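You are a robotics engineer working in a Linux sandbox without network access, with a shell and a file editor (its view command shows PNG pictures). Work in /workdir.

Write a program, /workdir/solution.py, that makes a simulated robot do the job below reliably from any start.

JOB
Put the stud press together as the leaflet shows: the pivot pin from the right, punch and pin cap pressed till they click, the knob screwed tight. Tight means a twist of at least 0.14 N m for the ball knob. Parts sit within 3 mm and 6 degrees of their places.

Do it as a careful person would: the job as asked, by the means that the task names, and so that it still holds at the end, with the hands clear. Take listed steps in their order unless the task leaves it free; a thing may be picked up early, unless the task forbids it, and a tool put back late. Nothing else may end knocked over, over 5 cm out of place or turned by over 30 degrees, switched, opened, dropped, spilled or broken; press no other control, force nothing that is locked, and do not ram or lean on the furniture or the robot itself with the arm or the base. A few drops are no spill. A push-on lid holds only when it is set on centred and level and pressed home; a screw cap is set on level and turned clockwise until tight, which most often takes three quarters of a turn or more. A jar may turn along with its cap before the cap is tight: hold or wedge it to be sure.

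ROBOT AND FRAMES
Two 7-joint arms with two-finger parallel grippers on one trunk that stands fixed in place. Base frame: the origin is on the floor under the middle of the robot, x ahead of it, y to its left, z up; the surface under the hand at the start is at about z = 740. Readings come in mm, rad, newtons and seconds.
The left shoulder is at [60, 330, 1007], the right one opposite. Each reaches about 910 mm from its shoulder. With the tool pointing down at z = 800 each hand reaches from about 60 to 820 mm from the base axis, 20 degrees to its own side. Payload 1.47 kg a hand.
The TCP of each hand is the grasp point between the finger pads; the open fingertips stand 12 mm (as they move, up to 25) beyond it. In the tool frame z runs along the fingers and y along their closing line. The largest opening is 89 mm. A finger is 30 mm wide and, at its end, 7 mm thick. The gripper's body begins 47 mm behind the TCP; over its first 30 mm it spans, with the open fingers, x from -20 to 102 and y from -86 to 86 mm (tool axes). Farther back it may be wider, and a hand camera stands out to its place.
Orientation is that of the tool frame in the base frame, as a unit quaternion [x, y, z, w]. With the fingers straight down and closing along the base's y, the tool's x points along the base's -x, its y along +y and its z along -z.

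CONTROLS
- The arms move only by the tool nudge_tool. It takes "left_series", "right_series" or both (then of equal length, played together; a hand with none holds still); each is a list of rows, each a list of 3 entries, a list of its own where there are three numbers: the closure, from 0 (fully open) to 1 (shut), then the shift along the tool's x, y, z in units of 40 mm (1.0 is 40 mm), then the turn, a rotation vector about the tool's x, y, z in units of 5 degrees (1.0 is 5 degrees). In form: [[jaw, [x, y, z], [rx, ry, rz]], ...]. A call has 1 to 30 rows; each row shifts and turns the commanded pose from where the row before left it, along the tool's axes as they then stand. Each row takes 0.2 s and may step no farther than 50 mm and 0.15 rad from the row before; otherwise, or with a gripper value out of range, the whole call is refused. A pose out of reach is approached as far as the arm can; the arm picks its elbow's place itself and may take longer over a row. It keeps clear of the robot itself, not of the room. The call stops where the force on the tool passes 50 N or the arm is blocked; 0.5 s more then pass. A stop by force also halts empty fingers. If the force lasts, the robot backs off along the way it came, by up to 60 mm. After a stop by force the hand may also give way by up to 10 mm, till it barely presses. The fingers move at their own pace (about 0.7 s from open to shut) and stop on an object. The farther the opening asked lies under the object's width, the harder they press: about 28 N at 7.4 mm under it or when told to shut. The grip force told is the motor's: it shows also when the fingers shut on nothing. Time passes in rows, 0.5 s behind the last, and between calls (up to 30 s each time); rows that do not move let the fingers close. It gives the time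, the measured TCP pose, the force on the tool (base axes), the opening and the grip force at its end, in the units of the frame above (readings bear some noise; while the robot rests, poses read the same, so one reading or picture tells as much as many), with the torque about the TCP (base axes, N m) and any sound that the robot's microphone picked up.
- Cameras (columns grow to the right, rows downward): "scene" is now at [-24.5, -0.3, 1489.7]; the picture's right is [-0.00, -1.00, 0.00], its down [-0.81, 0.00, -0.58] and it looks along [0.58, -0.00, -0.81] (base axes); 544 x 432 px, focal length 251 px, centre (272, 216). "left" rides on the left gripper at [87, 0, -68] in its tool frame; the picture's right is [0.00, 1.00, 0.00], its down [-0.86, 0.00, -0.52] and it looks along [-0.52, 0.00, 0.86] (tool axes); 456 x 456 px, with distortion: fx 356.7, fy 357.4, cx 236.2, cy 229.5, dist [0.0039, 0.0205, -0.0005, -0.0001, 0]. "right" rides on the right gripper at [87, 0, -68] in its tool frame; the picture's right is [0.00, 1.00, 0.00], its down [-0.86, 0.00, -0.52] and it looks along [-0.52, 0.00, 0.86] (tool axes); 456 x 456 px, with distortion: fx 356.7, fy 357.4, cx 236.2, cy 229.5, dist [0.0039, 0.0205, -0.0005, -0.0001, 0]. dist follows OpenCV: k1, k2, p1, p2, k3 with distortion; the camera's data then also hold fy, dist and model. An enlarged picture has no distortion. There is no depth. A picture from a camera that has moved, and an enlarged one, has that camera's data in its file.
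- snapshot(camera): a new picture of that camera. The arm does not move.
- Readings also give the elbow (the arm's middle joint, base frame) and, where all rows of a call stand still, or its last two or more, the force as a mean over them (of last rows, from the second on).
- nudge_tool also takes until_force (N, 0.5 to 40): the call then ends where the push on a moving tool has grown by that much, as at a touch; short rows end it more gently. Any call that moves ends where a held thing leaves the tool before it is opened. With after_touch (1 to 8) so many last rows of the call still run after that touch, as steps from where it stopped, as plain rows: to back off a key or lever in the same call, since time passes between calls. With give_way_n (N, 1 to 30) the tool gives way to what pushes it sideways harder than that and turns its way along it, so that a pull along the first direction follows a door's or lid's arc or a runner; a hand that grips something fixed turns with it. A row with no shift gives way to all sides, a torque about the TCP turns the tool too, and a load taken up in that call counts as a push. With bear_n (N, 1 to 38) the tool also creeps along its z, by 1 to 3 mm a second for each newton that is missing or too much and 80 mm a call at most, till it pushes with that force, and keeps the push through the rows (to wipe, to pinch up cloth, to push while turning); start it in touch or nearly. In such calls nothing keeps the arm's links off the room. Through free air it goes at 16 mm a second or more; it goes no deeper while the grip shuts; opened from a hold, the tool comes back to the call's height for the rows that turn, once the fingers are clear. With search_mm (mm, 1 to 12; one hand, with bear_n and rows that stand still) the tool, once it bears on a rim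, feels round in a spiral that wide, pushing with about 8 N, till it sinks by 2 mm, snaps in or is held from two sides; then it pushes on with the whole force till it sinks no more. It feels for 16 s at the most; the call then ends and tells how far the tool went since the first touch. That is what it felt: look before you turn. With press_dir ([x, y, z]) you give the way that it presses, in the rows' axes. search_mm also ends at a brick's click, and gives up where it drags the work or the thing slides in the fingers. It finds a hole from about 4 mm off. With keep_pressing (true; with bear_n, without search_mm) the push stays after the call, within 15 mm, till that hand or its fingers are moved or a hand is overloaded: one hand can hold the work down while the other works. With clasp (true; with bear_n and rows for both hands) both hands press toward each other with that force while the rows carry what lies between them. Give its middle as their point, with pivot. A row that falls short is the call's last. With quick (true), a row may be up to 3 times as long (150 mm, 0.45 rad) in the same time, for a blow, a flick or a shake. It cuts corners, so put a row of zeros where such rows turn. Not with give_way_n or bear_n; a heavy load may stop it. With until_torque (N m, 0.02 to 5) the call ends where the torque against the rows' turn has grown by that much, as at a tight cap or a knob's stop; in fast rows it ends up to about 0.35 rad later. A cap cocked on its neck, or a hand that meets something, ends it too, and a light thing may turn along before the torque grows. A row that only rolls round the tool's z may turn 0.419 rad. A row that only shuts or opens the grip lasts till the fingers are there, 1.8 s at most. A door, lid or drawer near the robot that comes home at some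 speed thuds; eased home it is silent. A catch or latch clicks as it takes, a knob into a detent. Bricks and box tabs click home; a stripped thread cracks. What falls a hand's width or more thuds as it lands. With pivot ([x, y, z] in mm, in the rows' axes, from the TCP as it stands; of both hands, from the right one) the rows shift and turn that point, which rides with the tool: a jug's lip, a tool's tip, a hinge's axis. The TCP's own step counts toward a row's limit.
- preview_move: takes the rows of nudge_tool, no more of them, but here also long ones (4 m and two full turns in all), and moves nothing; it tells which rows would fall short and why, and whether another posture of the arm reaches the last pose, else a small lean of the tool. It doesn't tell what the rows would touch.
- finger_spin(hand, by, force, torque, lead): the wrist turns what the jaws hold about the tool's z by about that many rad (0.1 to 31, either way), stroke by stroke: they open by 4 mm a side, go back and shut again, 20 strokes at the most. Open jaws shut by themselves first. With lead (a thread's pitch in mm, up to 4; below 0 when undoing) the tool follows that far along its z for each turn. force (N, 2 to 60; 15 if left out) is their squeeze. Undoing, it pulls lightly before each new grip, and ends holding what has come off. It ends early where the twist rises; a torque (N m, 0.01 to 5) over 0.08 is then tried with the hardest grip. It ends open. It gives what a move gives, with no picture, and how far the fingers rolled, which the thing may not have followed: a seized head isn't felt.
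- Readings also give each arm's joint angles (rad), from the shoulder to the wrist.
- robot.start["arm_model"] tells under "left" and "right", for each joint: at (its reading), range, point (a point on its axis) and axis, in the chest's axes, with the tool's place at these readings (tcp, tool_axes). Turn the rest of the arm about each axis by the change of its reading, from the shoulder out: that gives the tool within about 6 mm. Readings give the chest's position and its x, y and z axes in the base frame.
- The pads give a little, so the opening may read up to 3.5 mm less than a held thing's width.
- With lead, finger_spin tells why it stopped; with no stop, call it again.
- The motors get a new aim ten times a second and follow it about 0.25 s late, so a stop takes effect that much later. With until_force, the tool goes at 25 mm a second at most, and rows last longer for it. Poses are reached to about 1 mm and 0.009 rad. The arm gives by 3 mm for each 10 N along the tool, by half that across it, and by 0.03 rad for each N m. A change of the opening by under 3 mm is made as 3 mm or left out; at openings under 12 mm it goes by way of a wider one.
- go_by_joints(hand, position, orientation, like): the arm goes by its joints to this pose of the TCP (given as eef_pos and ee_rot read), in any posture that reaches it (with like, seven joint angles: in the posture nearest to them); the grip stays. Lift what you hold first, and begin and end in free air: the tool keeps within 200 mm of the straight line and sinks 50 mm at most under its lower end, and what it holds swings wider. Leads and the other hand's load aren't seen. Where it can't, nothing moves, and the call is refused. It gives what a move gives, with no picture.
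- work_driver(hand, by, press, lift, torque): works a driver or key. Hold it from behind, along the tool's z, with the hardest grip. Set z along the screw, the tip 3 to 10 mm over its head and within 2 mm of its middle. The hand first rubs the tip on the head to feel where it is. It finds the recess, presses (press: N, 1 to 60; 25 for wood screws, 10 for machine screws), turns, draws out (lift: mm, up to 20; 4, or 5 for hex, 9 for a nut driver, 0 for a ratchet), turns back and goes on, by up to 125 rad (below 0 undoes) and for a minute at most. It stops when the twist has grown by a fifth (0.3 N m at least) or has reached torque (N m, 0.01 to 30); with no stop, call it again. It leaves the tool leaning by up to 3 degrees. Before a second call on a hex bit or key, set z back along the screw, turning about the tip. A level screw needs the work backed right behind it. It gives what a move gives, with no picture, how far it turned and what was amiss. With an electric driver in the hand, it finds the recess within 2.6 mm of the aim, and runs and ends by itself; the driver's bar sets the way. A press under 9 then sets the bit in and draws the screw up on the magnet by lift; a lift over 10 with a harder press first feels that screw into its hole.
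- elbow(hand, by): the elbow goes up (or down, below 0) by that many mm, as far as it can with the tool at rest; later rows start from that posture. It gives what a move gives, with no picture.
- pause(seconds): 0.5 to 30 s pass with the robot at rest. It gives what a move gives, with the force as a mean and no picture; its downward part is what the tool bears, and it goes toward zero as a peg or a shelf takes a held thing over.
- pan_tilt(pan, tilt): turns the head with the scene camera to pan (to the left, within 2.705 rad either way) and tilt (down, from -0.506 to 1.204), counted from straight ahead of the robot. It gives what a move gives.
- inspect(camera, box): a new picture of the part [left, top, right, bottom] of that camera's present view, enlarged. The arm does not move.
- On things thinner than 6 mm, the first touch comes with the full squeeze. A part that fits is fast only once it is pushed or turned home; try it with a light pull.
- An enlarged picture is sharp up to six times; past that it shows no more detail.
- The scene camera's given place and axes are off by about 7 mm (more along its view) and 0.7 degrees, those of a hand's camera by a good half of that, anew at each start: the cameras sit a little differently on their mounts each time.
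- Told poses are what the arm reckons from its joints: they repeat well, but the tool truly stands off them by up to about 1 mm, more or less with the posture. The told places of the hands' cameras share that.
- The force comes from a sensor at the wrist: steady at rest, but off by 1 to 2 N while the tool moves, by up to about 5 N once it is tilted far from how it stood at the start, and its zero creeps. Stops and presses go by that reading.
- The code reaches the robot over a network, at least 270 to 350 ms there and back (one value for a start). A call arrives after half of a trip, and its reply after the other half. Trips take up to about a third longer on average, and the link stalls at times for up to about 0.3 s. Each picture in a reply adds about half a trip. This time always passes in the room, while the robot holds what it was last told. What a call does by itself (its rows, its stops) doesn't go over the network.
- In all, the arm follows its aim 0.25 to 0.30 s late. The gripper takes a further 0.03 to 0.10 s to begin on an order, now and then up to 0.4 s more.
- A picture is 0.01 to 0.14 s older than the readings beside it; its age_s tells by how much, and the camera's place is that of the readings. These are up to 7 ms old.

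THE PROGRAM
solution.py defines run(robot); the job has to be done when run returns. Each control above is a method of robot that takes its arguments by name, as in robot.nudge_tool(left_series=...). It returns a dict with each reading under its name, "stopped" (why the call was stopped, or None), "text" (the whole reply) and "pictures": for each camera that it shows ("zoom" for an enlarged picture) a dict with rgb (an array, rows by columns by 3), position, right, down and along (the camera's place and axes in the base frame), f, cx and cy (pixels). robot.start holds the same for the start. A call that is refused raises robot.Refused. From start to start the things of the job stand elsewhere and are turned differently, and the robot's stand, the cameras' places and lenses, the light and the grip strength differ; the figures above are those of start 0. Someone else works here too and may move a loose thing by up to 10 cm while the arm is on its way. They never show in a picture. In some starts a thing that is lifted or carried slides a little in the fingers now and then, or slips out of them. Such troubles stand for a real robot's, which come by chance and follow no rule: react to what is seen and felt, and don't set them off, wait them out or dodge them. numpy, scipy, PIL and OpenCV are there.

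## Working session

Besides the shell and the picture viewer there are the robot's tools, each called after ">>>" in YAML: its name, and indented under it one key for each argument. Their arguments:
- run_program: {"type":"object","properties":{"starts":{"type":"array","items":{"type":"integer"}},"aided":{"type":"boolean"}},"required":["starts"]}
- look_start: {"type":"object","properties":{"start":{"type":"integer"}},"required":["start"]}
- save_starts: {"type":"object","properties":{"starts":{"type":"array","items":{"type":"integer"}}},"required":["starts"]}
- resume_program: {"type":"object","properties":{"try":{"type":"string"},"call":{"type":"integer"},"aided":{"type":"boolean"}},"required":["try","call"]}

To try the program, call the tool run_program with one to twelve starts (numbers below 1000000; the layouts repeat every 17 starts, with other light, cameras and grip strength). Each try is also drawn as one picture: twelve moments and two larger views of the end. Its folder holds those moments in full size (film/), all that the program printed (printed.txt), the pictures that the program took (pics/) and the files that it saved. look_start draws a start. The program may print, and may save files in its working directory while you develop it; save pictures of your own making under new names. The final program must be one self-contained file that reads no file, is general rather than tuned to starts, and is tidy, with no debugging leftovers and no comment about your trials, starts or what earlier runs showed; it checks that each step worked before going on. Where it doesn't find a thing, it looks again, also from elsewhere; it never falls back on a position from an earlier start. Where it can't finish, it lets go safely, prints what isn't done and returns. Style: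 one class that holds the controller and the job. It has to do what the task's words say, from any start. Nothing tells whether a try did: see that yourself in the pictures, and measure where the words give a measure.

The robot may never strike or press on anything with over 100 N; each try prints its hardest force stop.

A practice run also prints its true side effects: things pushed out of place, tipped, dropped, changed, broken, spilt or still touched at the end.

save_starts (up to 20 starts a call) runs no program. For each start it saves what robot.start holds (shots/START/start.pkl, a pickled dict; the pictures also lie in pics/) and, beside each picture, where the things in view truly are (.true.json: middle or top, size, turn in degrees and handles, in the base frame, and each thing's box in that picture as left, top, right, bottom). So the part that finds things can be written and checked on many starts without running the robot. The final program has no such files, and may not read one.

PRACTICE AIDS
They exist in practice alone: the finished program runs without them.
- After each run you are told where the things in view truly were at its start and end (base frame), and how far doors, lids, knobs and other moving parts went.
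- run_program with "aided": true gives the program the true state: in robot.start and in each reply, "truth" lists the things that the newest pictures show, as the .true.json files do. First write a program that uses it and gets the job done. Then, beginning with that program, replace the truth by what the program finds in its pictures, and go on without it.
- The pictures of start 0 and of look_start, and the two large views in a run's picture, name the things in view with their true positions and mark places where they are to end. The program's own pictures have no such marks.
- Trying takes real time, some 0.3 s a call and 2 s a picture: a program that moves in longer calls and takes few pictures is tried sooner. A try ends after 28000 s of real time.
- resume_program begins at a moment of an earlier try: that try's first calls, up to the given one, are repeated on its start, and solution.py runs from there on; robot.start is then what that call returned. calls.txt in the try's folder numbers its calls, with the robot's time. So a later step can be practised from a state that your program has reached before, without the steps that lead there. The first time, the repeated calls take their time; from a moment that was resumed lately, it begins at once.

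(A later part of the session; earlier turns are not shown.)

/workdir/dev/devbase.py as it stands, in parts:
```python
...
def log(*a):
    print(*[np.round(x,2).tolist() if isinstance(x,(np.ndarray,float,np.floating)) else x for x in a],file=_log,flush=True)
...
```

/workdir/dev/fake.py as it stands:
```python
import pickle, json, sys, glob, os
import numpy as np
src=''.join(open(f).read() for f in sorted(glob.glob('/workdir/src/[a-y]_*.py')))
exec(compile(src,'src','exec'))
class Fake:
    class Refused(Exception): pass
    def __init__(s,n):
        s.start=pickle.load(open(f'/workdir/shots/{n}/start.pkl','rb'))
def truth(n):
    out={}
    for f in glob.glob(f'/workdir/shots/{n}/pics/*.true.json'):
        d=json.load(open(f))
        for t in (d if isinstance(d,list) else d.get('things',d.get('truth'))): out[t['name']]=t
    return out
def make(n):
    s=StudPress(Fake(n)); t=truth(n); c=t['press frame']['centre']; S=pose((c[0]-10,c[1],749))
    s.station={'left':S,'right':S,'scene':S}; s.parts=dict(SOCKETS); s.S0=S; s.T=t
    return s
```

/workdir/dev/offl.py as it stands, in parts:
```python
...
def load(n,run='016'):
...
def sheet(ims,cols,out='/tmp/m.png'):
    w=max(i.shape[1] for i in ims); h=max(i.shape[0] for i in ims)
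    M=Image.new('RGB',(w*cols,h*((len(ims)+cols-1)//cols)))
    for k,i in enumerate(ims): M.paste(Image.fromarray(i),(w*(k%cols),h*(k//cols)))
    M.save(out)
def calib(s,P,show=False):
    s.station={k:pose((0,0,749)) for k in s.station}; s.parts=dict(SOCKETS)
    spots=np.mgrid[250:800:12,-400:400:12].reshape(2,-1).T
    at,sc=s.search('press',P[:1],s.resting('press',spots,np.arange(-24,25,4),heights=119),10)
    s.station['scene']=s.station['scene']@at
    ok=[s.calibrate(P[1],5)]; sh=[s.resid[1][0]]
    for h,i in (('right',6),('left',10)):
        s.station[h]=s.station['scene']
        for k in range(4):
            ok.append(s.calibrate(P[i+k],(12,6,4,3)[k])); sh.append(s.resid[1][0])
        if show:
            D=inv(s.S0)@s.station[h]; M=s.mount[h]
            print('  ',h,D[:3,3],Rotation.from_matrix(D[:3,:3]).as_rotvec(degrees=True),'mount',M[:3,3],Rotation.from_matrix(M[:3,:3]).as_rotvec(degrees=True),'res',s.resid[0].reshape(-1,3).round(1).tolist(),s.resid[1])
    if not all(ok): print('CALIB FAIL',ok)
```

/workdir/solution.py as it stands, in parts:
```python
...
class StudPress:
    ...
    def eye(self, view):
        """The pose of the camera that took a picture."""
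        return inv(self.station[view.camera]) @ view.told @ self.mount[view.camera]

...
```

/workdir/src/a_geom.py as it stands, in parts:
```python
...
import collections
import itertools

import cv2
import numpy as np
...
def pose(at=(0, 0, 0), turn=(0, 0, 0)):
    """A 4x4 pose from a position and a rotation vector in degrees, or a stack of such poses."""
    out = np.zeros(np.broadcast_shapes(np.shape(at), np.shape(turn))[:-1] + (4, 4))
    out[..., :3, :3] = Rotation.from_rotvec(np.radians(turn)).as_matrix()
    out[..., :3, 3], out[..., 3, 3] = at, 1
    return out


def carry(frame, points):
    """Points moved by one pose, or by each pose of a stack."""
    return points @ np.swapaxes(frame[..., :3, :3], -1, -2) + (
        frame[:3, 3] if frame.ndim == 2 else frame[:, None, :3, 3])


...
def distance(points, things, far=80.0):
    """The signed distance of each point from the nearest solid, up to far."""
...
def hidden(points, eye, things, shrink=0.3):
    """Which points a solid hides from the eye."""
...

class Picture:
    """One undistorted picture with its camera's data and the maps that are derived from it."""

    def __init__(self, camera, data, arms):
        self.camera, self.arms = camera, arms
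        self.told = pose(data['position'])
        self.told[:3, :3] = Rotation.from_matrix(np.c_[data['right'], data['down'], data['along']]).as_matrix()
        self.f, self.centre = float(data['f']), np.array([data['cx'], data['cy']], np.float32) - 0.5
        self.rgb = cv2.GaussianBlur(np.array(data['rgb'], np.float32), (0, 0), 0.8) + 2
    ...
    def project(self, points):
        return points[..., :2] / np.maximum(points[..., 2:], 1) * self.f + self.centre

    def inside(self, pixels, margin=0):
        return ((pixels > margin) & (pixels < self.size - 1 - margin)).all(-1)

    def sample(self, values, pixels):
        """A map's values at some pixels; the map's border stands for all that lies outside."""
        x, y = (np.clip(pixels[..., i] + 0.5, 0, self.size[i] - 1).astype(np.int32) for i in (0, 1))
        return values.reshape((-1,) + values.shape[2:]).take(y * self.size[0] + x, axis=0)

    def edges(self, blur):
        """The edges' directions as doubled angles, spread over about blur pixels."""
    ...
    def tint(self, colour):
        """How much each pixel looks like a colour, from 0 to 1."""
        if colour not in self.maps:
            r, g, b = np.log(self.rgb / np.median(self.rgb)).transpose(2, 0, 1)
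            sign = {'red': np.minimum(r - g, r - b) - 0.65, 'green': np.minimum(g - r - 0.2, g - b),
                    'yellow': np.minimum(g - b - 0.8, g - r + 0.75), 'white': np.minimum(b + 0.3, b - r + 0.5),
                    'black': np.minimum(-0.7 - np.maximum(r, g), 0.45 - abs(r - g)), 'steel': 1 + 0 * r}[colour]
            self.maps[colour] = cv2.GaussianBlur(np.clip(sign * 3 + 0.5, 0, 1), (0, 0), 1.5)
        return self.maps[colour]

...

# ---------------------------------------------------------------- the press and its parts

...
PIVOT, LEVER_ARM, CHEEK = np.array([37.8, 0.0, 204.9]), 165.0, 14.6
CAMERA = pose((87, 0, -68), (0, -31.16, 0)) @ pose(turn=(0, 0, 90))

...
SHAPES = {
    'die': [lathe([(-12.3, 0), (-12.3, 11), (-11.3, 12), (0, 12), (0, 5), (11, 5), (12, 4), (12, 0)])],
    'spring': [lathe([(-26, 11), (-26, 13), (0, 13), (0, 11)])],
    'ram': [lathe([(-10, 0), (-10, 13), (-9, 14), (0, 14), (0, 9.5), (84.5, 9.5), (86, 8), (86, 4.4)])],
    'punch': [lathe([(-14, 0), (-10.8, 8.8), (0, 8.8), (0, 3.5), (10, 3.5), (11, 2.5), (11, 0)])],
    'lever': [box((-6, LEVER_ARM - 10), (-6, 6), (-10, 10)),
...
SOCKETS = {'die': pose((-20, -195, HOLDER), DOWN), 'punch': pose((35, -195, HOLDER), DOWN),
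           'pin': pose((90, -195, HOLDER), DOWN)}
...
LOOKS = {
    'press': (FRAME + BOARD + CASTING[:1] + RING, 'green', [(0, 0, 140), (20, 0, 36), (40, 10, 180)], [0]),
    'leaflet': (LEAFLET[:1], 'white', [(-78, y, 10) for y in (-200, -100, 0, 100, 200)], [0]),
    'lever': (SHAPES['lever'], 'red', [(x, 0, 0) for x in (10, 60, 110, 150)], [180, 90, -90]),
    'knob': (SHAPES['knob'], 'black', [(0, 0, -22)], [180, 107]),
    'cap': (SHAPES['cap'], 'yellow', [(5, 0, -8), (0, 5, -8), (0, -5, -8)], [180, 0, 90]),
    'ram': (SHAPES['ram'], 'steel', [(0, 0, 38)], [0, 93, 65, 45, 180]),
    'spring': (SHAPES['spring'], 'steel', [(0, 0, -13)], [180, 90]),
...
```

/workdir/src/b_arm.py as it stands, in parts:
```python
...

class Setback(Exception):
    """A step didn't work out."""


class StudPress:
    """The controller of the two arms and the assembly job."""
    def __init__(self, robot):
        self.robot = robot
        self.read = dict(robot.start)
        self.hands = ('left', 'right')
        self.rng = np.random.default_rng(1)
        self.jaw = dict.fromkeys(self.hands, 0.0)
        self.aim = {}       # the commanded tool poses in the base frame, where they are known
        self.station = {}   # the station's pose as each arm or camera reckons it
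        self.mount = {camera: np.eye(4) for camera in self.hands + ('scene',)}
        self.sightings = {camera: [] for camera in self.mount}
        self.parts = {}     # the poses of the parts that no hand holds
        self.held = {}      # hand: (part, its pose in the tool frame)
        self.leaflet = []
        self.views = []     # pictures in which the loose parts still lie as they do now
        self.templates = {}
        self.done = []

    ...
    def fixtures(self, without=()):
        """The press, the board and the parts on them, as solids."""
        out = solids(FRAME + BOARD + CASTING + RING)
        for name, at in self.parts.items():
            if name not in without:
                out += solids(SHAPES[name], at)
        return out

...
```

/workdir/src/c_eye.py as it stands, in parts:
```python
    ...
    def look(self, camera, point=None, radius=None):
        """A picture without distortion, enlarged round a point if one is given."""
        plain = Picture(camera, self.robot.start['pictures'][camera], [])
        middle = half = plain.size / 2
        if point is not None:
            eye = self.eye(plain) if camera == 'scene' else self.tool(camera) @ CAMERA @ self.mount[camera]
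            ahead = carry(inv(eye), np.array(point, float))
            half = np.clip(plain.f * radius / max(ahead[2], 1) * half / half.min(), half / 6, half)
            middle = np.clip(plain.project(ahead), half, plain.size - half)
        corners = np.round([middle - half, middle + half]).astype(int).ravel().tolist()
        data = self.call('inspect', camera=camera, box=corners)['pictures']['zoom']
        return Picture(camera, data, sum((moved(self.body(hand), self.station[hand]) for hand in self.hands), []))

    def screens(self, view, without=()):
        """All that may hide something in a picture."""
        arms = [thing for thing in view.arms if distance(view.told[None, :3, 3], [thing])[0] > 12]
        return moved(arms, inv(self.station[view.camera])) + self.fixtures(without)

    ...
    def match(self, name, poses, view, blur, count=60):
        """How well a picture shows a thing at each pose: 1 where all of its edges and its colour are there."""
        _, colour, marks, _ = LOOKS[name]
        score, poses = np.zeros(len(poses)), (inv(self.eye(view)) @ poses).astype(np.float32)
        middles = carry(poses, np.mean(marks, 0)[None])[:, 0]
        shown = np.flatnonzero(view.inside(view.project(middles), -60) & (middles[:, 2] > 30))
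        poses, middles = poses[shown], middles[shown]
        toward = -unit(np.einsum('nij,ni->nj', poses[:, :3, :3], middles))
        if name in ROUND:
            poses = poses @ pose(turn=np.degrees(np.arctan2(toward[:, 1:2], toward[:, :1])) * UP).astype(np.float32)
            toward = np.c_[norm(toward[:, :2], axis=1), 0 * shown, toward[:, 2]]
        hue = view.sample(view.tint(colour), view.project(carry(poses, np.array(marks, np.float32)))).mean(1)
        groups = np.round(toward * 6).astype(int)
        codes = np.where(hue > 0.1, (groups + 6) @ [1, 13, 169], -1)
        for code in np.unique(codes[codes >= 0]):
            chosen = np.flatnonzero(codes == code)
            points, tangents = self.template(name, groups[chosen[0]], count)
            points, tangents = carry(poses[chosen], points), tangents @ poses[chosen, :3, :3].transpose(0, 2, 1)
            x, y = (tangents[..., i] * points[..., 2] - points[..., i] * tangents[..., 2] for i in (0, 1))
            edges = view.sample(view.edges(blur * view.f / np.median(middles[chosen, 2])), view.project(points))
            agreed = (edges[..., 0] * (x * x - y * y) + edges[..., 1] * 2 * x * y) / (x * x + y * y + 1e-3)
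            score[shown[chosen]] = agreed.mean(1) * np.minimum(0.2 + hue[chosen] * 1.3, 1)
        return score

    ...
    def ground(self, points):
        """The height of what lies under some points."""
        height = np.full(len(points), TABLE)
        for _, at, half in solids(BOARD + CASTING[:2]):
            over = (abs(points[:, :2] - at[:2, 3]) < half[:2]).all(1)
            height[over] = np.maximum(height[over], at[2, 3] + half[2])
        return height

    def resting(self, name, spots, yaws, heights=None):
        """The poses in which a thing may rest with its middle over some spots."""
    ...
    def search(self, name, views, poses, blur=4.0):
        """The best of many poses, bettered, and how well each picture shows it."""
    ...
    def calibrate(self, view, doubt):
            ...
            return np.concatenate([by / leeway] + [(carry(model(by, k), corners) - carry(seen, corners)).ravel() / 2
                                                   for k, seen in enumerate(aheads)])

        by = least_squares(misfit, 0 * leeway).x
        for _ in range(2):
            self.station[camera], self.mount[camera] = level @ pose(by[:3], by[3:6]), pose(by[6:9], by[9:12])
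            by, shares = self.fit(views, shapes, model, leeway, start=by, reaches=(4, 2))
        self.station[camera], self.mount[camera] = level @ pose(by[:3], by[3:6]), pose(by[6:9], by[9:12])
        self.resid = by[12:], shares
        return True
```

View /tmp/m.png

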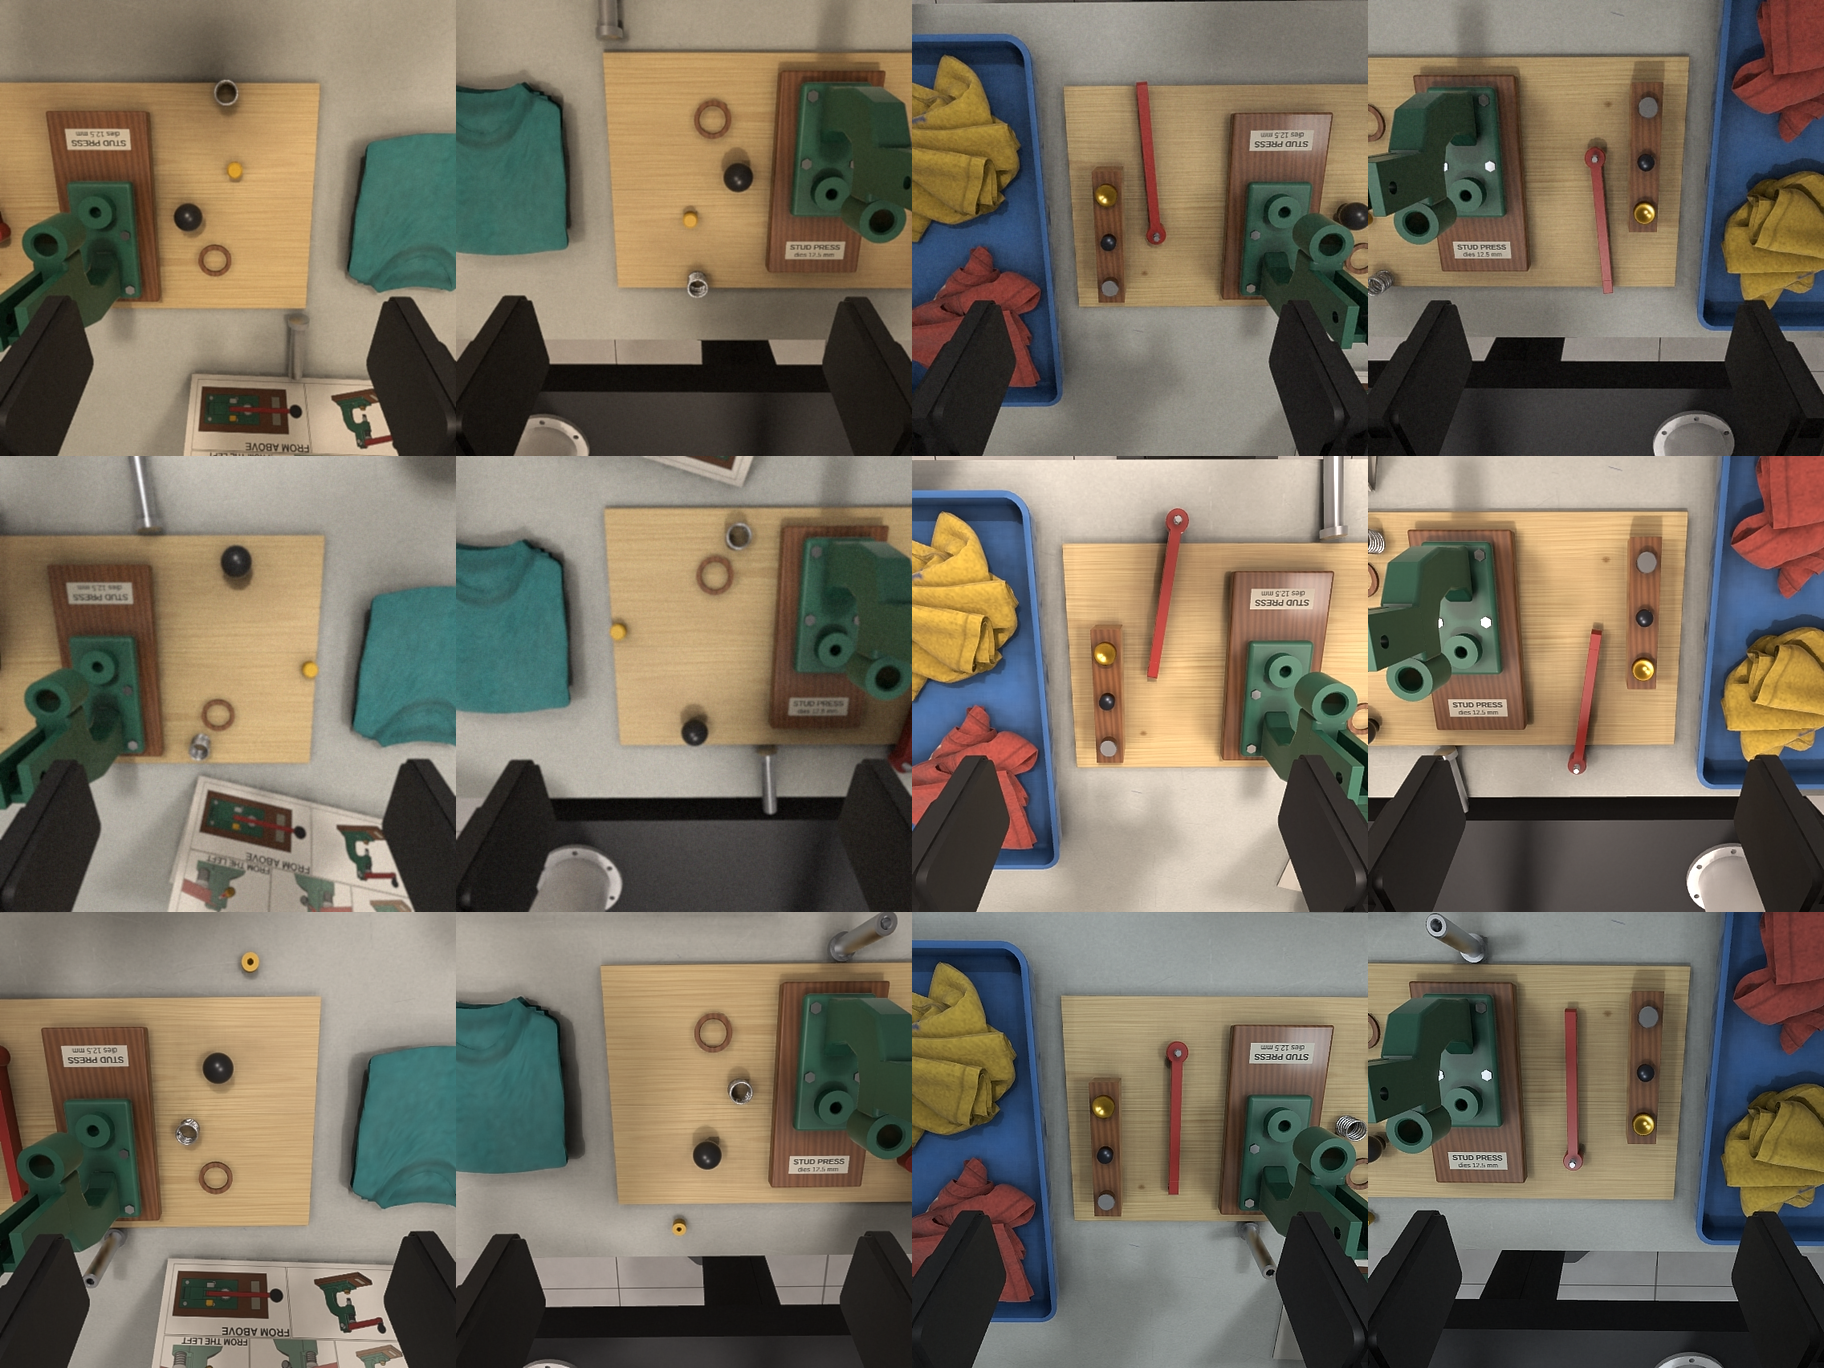

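```bash
cd /workdir && python3 - <<'EOF'
import re
p='src/a_geom.py'; s=open(p).read()
s=s.replace("""'steel': 1 + 0 * r}[colour]""","""
                    'steel': 0.22 - abs(r - g - 0.1)}[colour]""").replace("abs(r - g)), \n","abs(r - g)),\n")
s=s.replace("'ram': (SHAPES['ram'], 'steel', [(0, 0, 38)]","'ram': (SHAPES['ram'], 'steel', [(0, 0, z) for z in (0, 25, 50, 77)]")
open(p,'w').write(s)
EOF
cat > /tmp/t2.py <<'EOF'
exec(open('/workdir/dev/offl.py').read())
ims=[]
for n in (17,20,26,31):
    s,P=load(n)
    for i in (1,10,7):
        t=P[i].tint('steel')[...,None]
        ims.append((P[i].raw*t+(1-t)*np.array([0,0,255])).astype(np.uint8))
sheet(ims,3)
EOF
python3 /tmp/t2.py
```

```text
(no output)
```

View /tmp/m.png

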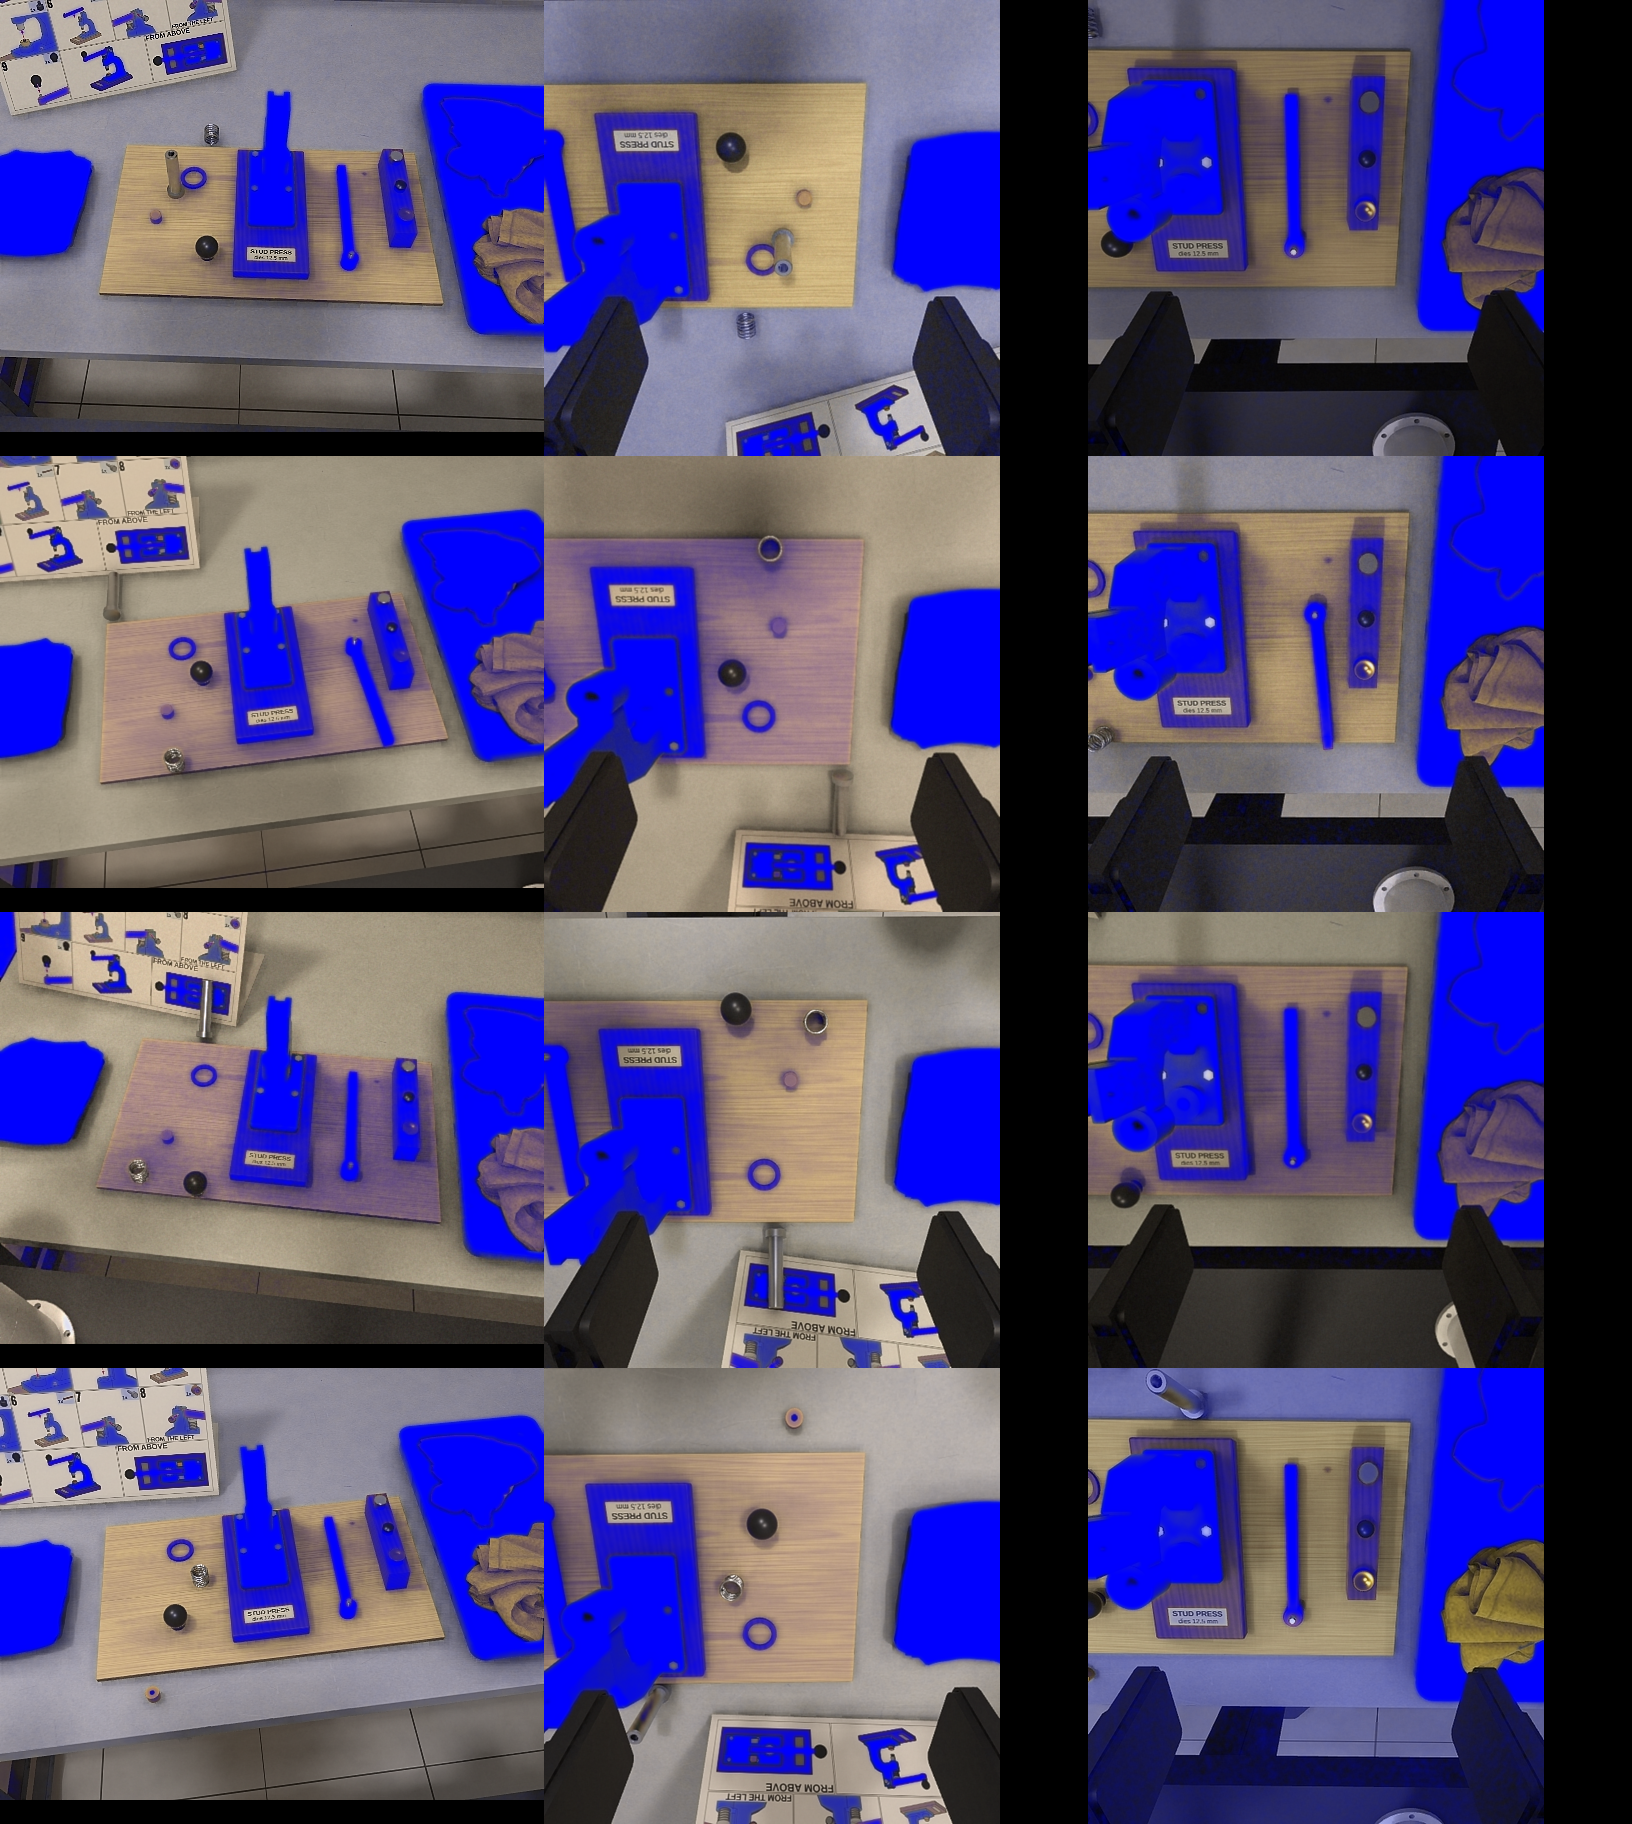

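```bash
cd /workdir && cat > /tmp/t2.py <<'EOF'
exec(open('/workdir/dev/offl.py').read())
for n in (17,20,25,26,28,31):
    s,P=load(n); s.station,s.mount=pickle.load(open(f'/tmp/cal{n}.pkl','rb')); s.parts=dict(SOCKETS)
    def med(v,pts):
        E=s.eye(v); pts=np.array(pts,float); px=v.project(carry(inv(E),pts)); ok=v.inside(px,2)&~hidden(pts,E[:3,3],s.screens(v))
        return np.median(v.sample(v.rgb,px[ok]),0) if ok.sum() else np.full(3,np.nan)
    g=np.mgrid[-125:135:10,-235:235:10,0.5:1].reshape(3,-1).T; g=g[abs(g[:,1])>65]
    print(n,[med(P[i],g).round().astype(int).tolist() for i in (0,1,2,3,6,7,8,10,11,12)])
    for i in (1,7,11):
        w=med(P[i],g); out=[]
        for nm,pts in (('table',np.mgrid[-200:-150:10,-200:200:10,-8:-7].reshape(3,-1).T),('plinth',np.mgrid[-100:-85:3,-40:40:10,21.5:22].reshape(3,-1).T),('green',np.mgrid[-20:50:3,25:35:3,37.5:38].reshape(3,-1).T),('lever',[np.array(s.T['lever']['centre'])-s.S0[:3,3]+[0,0,5]]),('cap',[np.array(s.T['cap']['centre'])-s.S0[:3,3]+[4,0,5]]),('knob',[np.array(s.T['knob']['centre'])-s.S0[:3,3]+[0,0,5]])):
            r,gg,b=np.log(med(P[i],pts)/w*[1.2,1,0.62]); out.append(f'{nm} {gg:.2f} {r-gg:.2f} {gg-b:.2f}')
        print('    ',' | '.join(out))
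EOF
python3 /tmp/t2.py 2>/dev/null
```

```text
17 [[167, 142, 102], [169, 143, 102], [153, 128, 92], [180, 153, 110], [129, 109, 80], [119, 99, 74], [147, 125, 91], [182, 159, 113], [190, 167, 120], [155, 132, 96]]
     table -0.15 0.05 0.21 | plinth -0.65 0.38 0.47 | green -0.50 -0.46 0.36 | lever -1.02 1.07 0.25 | cap 0.08 0.28 1.43 | knob -0.14 0.04 0.16
     table -0.07 0.03 0.23 | plinth -0.44 0.31 0.37 | green nan nan nan | lever -0.57 0.76 0.21 | cap nan nan nan | knob -1.31 0.06 0.17
     table -0.42 0.06 0.24 | plinth -0.78 0.32 0.41 | green -0.59 -0.36 0.34 | lever nan nan nan | cap 0.07 0.26 0.92 | knob -1.13 0.08 0.15
20 [[184, 151, 100], [186, 152, 100], [174, 141, 92], [197, 162, 107], [160, 135, 97], [162, 136, 100], [171, 146, 105], [192, 153, 99], [190, 152, 100], [163, 128, 84]]
     table -0.16 0.05 0.21 | plinth -0.65 0.39 0.46 | green -0.52 -0.45 0.35 | lever -1.08 1.10 0.27 | cap 0.07 0.27 1.36 | knob -0.29 0.04 0.14
     table -0.11 0.04 0.24 | plinth -0.45 0.32 0.37 | green -0.48 -0.25 0.33 | lever -0.37 0.56 0.23 | cap nan nan nan | knob nan nan nan
     table -0.42 0.06 0.23 | plinth -0.77 0.34 0.42 | green -0.63 -0.34 0.32 | lever nan nan nan | cap 0.07 0.25 0.90 | knob -1.00 0.06 0.19
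25 [[178, 151, 107], [178, 151, 107], [155, 129, 91], [195, 166, 119], [219, 179, 126], [200, 164, 116], [242, 198, 142], [187, 158, 113], [197, 166, 121], [98, 79, 57]]
     table 0.01 0.04 0.20 | plinth -0.78 0.35 0.41 | green -0.46 -0.43 0.36 | lever -1.15 1.05 0.24 | cap 0.12 0.26 1.31 | knob -0.29 0.04 0.16
     table 0.09 0.04 0.22 | plinth -0.69 0.36 0.42 | green -0.59 -0.26 0.35 | lever -0.59 0.67 0.22 | cap nan nan nan | knob nan nan nan
     table -0.24 0.05 0.24 | plinth -1.40 0.43 0.56 | green -0.65 -0.36 0.35 | lever nan nan nan | cap 0.05 0.24 0.94 | knob -0.96 0.07 0.20
26 [[160, 125, 82], [164, 130, 85], [152, 118, 76], [199, 161, 105], [138, 110, 71], [130, 103, 67], [146, 120, 77], [185, 155, 106], [173, 145, 100], [92, 74, 51]]
     table 0.14 0.02 0.22 | plinth -0.52 0.33 0.44 | green -0.33 -0.41 0.36 | lever -0.88 1.03 0.30 | cap 0.13 0.26 1.34 | knob -0.43 0.01 0.17
     table 0.23 0.00 0.21 | plinth -0.48 0.31 0.45 | green -0.70 -0.28 0.40 | lever -0.45 0.72 0.19 | cap nan nan nan | knob -1.11 0.00 0.20
     table -0.09 0.05 0.21 | plinth -1.22 0.40 0.49 | green -0.71 -0.38 0.34 | lever nan nan nan | cap 0.05 0.26 0.92 | knob -1.10 0.09 0.17
28 [[168, 143, 99], [163, 139, 96], [148, 126, 86], [177, 151, 104], [152, 133, 95], [148, 130, 93], [168, 147, 106], [191, 159, 109], [205, 172, 120], [165, 137, 94]]
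     table -0.20 0.05 0.22 | plinth -0.65 0.39 0.49 | green -0.52 -0.47 0.37 | lever -1.09 1.12 0.27 | cap 0.07 0.28 1.40 | knob -0.30 0.05 0.15
     table -0.10 0.04 0.24 | plinth -0.41 0.32 0.40 | green -0.83 -0.33 0.39 | lever -0.57 0.74 0.22 | cap nan nan nan | knob nan nan nan
     table -0.46 0.05 0.25 | plinth -0.73 0.33 0.42 | green -0.60 -0.34 0.34 | lever nan nan nan | cap 0.05 0.25 0.97 | knob -1.15 0.07 0.19
31 [[185, 157, 116], [186, 158, 115], [160, 134, 97], [197, 167, 123], [151, 136, 103], [147, 131, 101], [168, 152, 116], [194, 162, 117], [184, 155, 112], [117, 96, 68]]
     table 0.03 0.04 0.22 | plinth -0.63 0.40 0.50 | green -0.53 -0.46 0.37 | lever -1.11 1.11 0.26 | cap -0.37 0.31 1.25 | knob -0.33 0.04 0.17
     table 0.16 0.03 0.23 | plinth -0.36 0.32 0.37 | green -0.16 -0.17 0.29 | lever -0.58 0.74 0.23 | cap nan nan nan | knob nan nan nan
     table -0.03 0.05 0.22 | plinth -0.61 0.35 0.41 | green -0.60 -0.37 0.34 | lever nan nan nan | cap 0.12 0.23 0.80 | knob -1.06 0.07 0.19
```

```bash
cd /workdir && python3 - <<'EOF'
import re
p='src/a_geom.py'; s=open(p).read()
a=s.index('class Picture:'); b=s.index('# ---------------------------------------------------------------- the press and its parts')
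new='''def picture(camera, data, arms=()):
    """A view: one picture with its camera's data, the arms as they stood, and room for derived maps."""
    told = pose(data['position'])
    told[:3, :3] = Rotation.from_matrix(np.c_[data['right'], data['down'], data['along']]).as_matrix()
    rgb = cv2.GaussianBlur(np.array(data['rgb'], np.float32), (0, 0), 0.8) + 2
    return SimpleNamespace(
        camera=camera, arms=arms, told=told, rgb=rgb, image=np.sqrt(rgb * (120 / np.median(rgb))) * 16, maps={},
        f=float(data['f']), centre=np.array([data['cx'], data['cy']], np.float32) - 0.5, size=np.array(rgb.shape[1::-1]))


def project(view, points):
    return points[..., :2] / np.maximum(points[..., 2:], 1) * view.f + view.centre


def inside(view, pixels, margin=0):
    return ((pixels > margin) & (pixels < view.size - 1 - margin)).all(-1)


def sample(view, values, pixels):
    """A map's values at some pixels; the map's border stands for all that lies outside."""
    x, y = (np.clip(pixels[..., i] + 0.5, 0, view.size[i] - 1).astype(np.int32) for i in (0, 1))
    return values.reshape((-1,) + values.shape[2:]).take(y * view.size[0] + x, axis=0)


def edge_map(view, blur):
    """The edges' directions as doubled angles, spread over about blur pixels."""
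    blur = 1.5 ** round(np.log(np.clip(blur, 0.7, 25)) / np.log(1.5))
    if 'edges' not in view.maps:
        x, y = (cv2.Sobel(view.image, -1, i, 1 - i, scale=1 / 8) for i in (1, 0))
        xx, yy, xy = (x * x).sum(2), (y * y).sum(2), (x * y).sum(2)
        view.maps['edges'] = np.dstack([yy - xx, -2 * xy]) / (cv2.dilate(xx + yy, np.ones((3, 3))) + 25)[..., None]
    if blur not in view.maps:
        near, wide = (cv2.GaussianBlur(view.maps['edges'], (0, 0), blur * k) for k in (1, 3))
        spread = (near - 0.6 * wide) * 1.3 * np.hypot(1, blur)
        spread /= np.maximum(norm(spread, axis=2, keepdims=True), 1)
        spread[[0, -1]] = spread[:, [0, -1]] = 0
        view.maps[blur] = spread.astype(np.float32)
    return view.maps[blur]


def tint_map(view, colour, white):
    """How much each pixel looks like a colour, from 0 to 1."""
    key = colour, *white
    if key not in view.maps:
        r, g, b = np.log(view.rgb / white).transpose(2, 0, 1)
        sign = {'red': r - g - 0.55, 'green': np.minimum(g - r - 0.12, g - b + 0.1),
                'yellow': np.minimum(g - b - 0.68, g - r + 0.6), 'white': np.minimum(b + 0.7, b - r + 0.65),
                'black': np.minimum(-0.45 - g, 0.25 - abs(r - g)),
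                'steel': np.minimum(0.27 - abs(r - g - 0.07), g - b + 0.15)}[colour]
        view.maps[key] = cv2.GaussianBlur(np.clip(sign * 5 + 0.5, 0, 1), (0, 0), 1.5)
    return view.maps[key]


def nearest_edges(view, pixels, normals, reach):
    """How far along its normal each pixel lies from an edge, and how clear that edge is."""
    steps = np.arange(-reach - 1, reach + 1.1, 0.5)
    profile = 0
    for aside in (-2, 0, 2):
        at = pixels[:, None] + normals[:, None] * steps[:, None] + normals[:, None, ::-1] * [aside, -aside]
        profile += cv2.remap(view.image, at.astype(np.float32), None, cv2.INTER_CUBIC,
                             borderMode=cv2.BORDER_REPLICATE) / 3
    slope = norm(profile[:, 2:] - profile[:, :-2], axis=2)
    before, here, after, steps = slope[:, :-2], slope[:, 1:-1], slope[:, 2:], steps[2:-2]
    peaks = (here >= before) * (here > after) * np.minimum(here, 12)
    best = np.arange(len(pixels)), (peaks * np.exp(-1.4 * (steps / reach) ** 2)).argmax(1)
    bend = np.minimum(before - 2 * here + after, -1e-6)
    return steps[best[1]] + np.clip(0.25 * (before - after)[best] / bend[best], -0.5, 0.5), peaks[best] / 12


'''
s=s[:a]+new+s[b:]
s=s.replace("import itertools\n","import itertools\nfrom types import SimpleNamespace\n")
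s=s.replace("CAMERA = pose(","WOOD = np.array([1.2, 1.0, 0.62])\nCAMERA = pose(")
open(p,'w').write(s)
for p in ('src/c_eye.py','dev/offl.py'):
    s=open(p).read()
    s=re.sub(r'\b(view|plain|v)\.(project|inside|sample|nearest_edges)\(',r'\2(\1, ',s)
    s=s.replace('view.edges(','edge_map(view, ').replace('view.tint(colour)','tint_map(view, colour, white)').replace('Picture(','picture(')
    s=s.replace("        hue = ","        white = self.white.get(view.camera, np.full(3, np.median(view.rgb)))\n        hue = ")
    s=s.replace("        self.resid = by[12:], shares\n","""        wood = np.mgrid[-125:135:8, -235:235:8, 1:2].reshape(3, -1).T
        pixels = project(view, carry(inv(self.eye(view)), wood))
        shown = inside(view, pixels) & ~hidden(wood, self.eye(view)[:3, 3], self.screens(view))
        if shown.sum() > 300:
            self.white.setdefault(camera, np.median(sample(view, view.rgb, pixels[shown]), 0) / WOOD)
""")
    s=s.replace("; sh=[s.resid[1][0]]","").replace("; sh.append(s.resid[1][0])","").replace(",'res',s.resid[0].reshape(-1,3).round(1).tolist(),s.resid[1]","")
    open(p,'w').write(s)
for p in ('src/b_arm.py','src/d_job.py'):
    s=open(p).read()
    s=s.replace('''class Setback(Exception):
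    """A step didn't work out."""


''','').replace('Setback','RuntimeError')
    s=s.replace("        self.sightings =","        self.white = {}     # what each camera makes of neutral grey\n        self.sightings =")
    open(p,'w').write(s)
EOF
cat > /tmp/t1.py <<'EOF'
exec(open('/workdir/dev/offl.py').read())
for n in (17,20,25,26,28,31):
    s,P=load(n); calib(s,P); pickle.dump((s.station,s.mount,s.white),open(f'/tmp/cal{n}.pkl','wb'))
    print('start',n)
    V=[P[i] for i in (1,6,7,10,11)]
    spots=np.mgrid[-250:330:5,-300:330:5].reshape(2,-1).T
    for name in ('lever','knob','cap','ram','spring'):
        t=time.time()
        sp=spots[distance(np.c_[spots,s.ground(spots)+12],s.fixtures())>5]
        poses=s.resting(name,sp,np.arange(0,360,15))
        at,sc=s.search(name,V,poses)
        s.parts[name]=at
        mid=carry(at,np.mean(LOOKS[name][2],0))
        tr=s.T.get(name)
        print('  ',name,mid,'ax',at[:3,2],'true',tr and (np.array(tr['centre'])-s.S0[:3,3],tr['tilt']),sc,round(time.time()-t,1))
EOF
python3 /tmp/t1.py
```

```text
start 17
   lever [   6.77 -115.14    9.97] ax [-0. -0. -1.] true (array([   7., -115.,   16.]), 0) [0.55 0.57 0.52 0.44 0.05] 6.1
   knob [-66.79  93.66  22.03] ax [-0.06 -0.01 -1.  ] true (array([-67.,  94.,  19.]), 0) [0.56 0.19 0.44 0.66 0.6 ] 1.8
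   cap [ -5.46 177.05   9.97] ax [ 0.1   0.01 -0.99] true (array([ -7., 177.,   7.]), 0) [0.56 0.   0.   0.72 0.56] 1.5
   ram [ 45.39 150.56  48.05] ax [-0. -0.  1.] true (array([ 46., 151.,  48.]), 0) [0.45 0.   0.   0.4  0.45] 11.1
   spring [-42.22   6.42  35.94] ax [-0.98  0.01  0.19] true (array([170., 101.,   3.]), 90) [-0.08  0.05  0.47 -0.03  0.49] 3.2
start 20
   lever [ -45.41 -147.54    9.08] ax [ 0.  0. -1.] true (array([ -45., -147.,   16.]), 0) [0.49 0.57 0.46 0.01 0.  ] 5.5
   knob [12.88 95.81 22.  ] ax [ 0.03 -0.02 -1.  ] true (array([13., 96., 19.]), 0) [0.53 0.4  0.01 0.67 0.64] 1.9
   cap [-38.62 150.32   8.76] ax [ 0.03  0.03 -1.  ] true (array([-40., 150.,   7.]), 0) [0.54 0.   0.09 0.73 0.63] 1.5
   ram [ 80.07 128.17  47.65] ax [ 0.02 -0.03 -1.  ] true (array([203., 236.,   3.]), 93) [-0.05  0.01  0.    0.01  0.5 ] 11.2
   spring [-122.42  139.48   14.62] ax [-0.05 -0.07 -1.  ] true (array([-123.,  141.,   13.]), 0) [0.27 0.   0.25 0.44 0.4 ] 3.4
start 25
   lever [ -49.25 -137.8     8.8 ] ax [-0.15 -0.99 -0.02] true (array([ -75., -130.,   16.]), 0) [0.33 0.4  0.38 0.   0.02] 5.6
   knob [-106.71  147.98   21.56] ax [-0.01  0.06 -1.  ] true (array([-107.,  148.,   19.]), 0) [0.58 0.   0.18 0.61 0.59] 1.6
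   cap [ 15.38 235.93   7.6 ] ax [-0.04 -0.05 -1.  ] true (array([ 14., 236.,   7.]), 0) [0.55 0.   0.   0.66 0.63] 1.3
   ram [ 79.87 129.94  48.48] ax [ 0.02  0.02 -1.  ] true (array([-187.,   50.,    2.]), 93) [-0.   -0.    0.   -0.04  0.52] 10.2
   spring [ 75.49 125.14  12.63] ax [ 0.06  0.01 -1.  ] true (array([114., 102.,  13.]), 0) [0.08 0.1  0.05 0.22 0.58] 2.9
start 26
   lever [   7.22 -114.66    9.94] ax [-0.01 -0.01 -1.  ] true (array([   7., -115.,   16.]), 0) [0.59 0.57 0.57 0.44 0.03] 5.5
   knob [-124.06   98.73   21.7 ] ax [-0.08  0.01 -1.  ] true (array([-124.,   99.,   19.]), 0) [0.52 0.18 0.46 0.66 0.57] 1.8
   cap [-45.87 158.71   8.56] ax [ 0.03  0.04 -1.  ] true (array([-47., 158.,   7.]), 0) [0.51 0.   0.   0.73 0.53] 1.6
   ram [ 79.87 130.2   48.49] ax [-0. -0. -1.] true (array([192., 140.,  33.]), 48) [-0.03  0.01  0.   -0.02  0.47] 10.9
   spring [-110.62  184.25   14.37] ax [-0.09  0.05 -1.  ] true (array([-111.,  185.,   13.]), 0) [0.31 0.   0.   0.42 0.21] 2.8
start 28
   lever [   7.16 -115.15    9.56] ax [-0.02 -0.02 -1.  ] true (array([   6., -115.,   16.]), 0) [0.53 0.6  0.47 0.4  0.04] 4.9
   knob [-128.42  153.99   21.17] ax [-0.07 -0.01 -1.  ] true (array([-128.,  154.,   19.]), 0) [0.43 0.   0.18 0.64 0.6 ] 1.4
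   cap [-20.44 236.7    8.93] ax [ 0.08  0.01 -1.  ] true (array([-22., 237.,   7.]), 0) [0.58 0.   0.   0.69 0.61] 1.3
   ram [ 80.88 130.04  47.95] ax [ 0.01  0.01 -1.  ] true (array([205.,  73.,   3.]), 93) [-0.05  0.    0.   -0.03  0.55] 10.9
   spring [-74.03 146.18  14.63] ax [-0.  0. -1.] true (array([-74., 147.,  13.]), 0) [0.39 0.   0.07 0.39 0.31] 3.6
start 31
   lever [   7.24 -114.54   10.64] ax [-0.01 -0.01 -1.  ] true (array([   7., -115.,   16.]), 0) [0.51 0.58 0.5  0.29 0.02] 4.9
   knob [-61.61 131.82  22.1 ] ax [ 0.03 -0.03 -1.  ] true (array([-61., 132.,  19.]), 0) [0.54 0.   0.27 0.71 0.64] 1.6
   cap [-167.5   167.46   -2.09] ax [ 0.09 -0.01  1.  ] true (array([-168.,  167.,   -2.]), 180) [0.55 0.   0.12 0.69 0.53] 1.3
   ram [159.8   -9.84  39.08] ax [-0. -0.  1.] true (array([160., -10.,  39.]), 0) [0.   0.32 0.46 0.37 0.38] 10.2
   spring [12.68 94.64 12.88] ax [-0.06 -0.02 -1.  ] true (array([12., 95., 13.]), 0) [0.35 0.36 0.   0.24 0.35] 2.8
```

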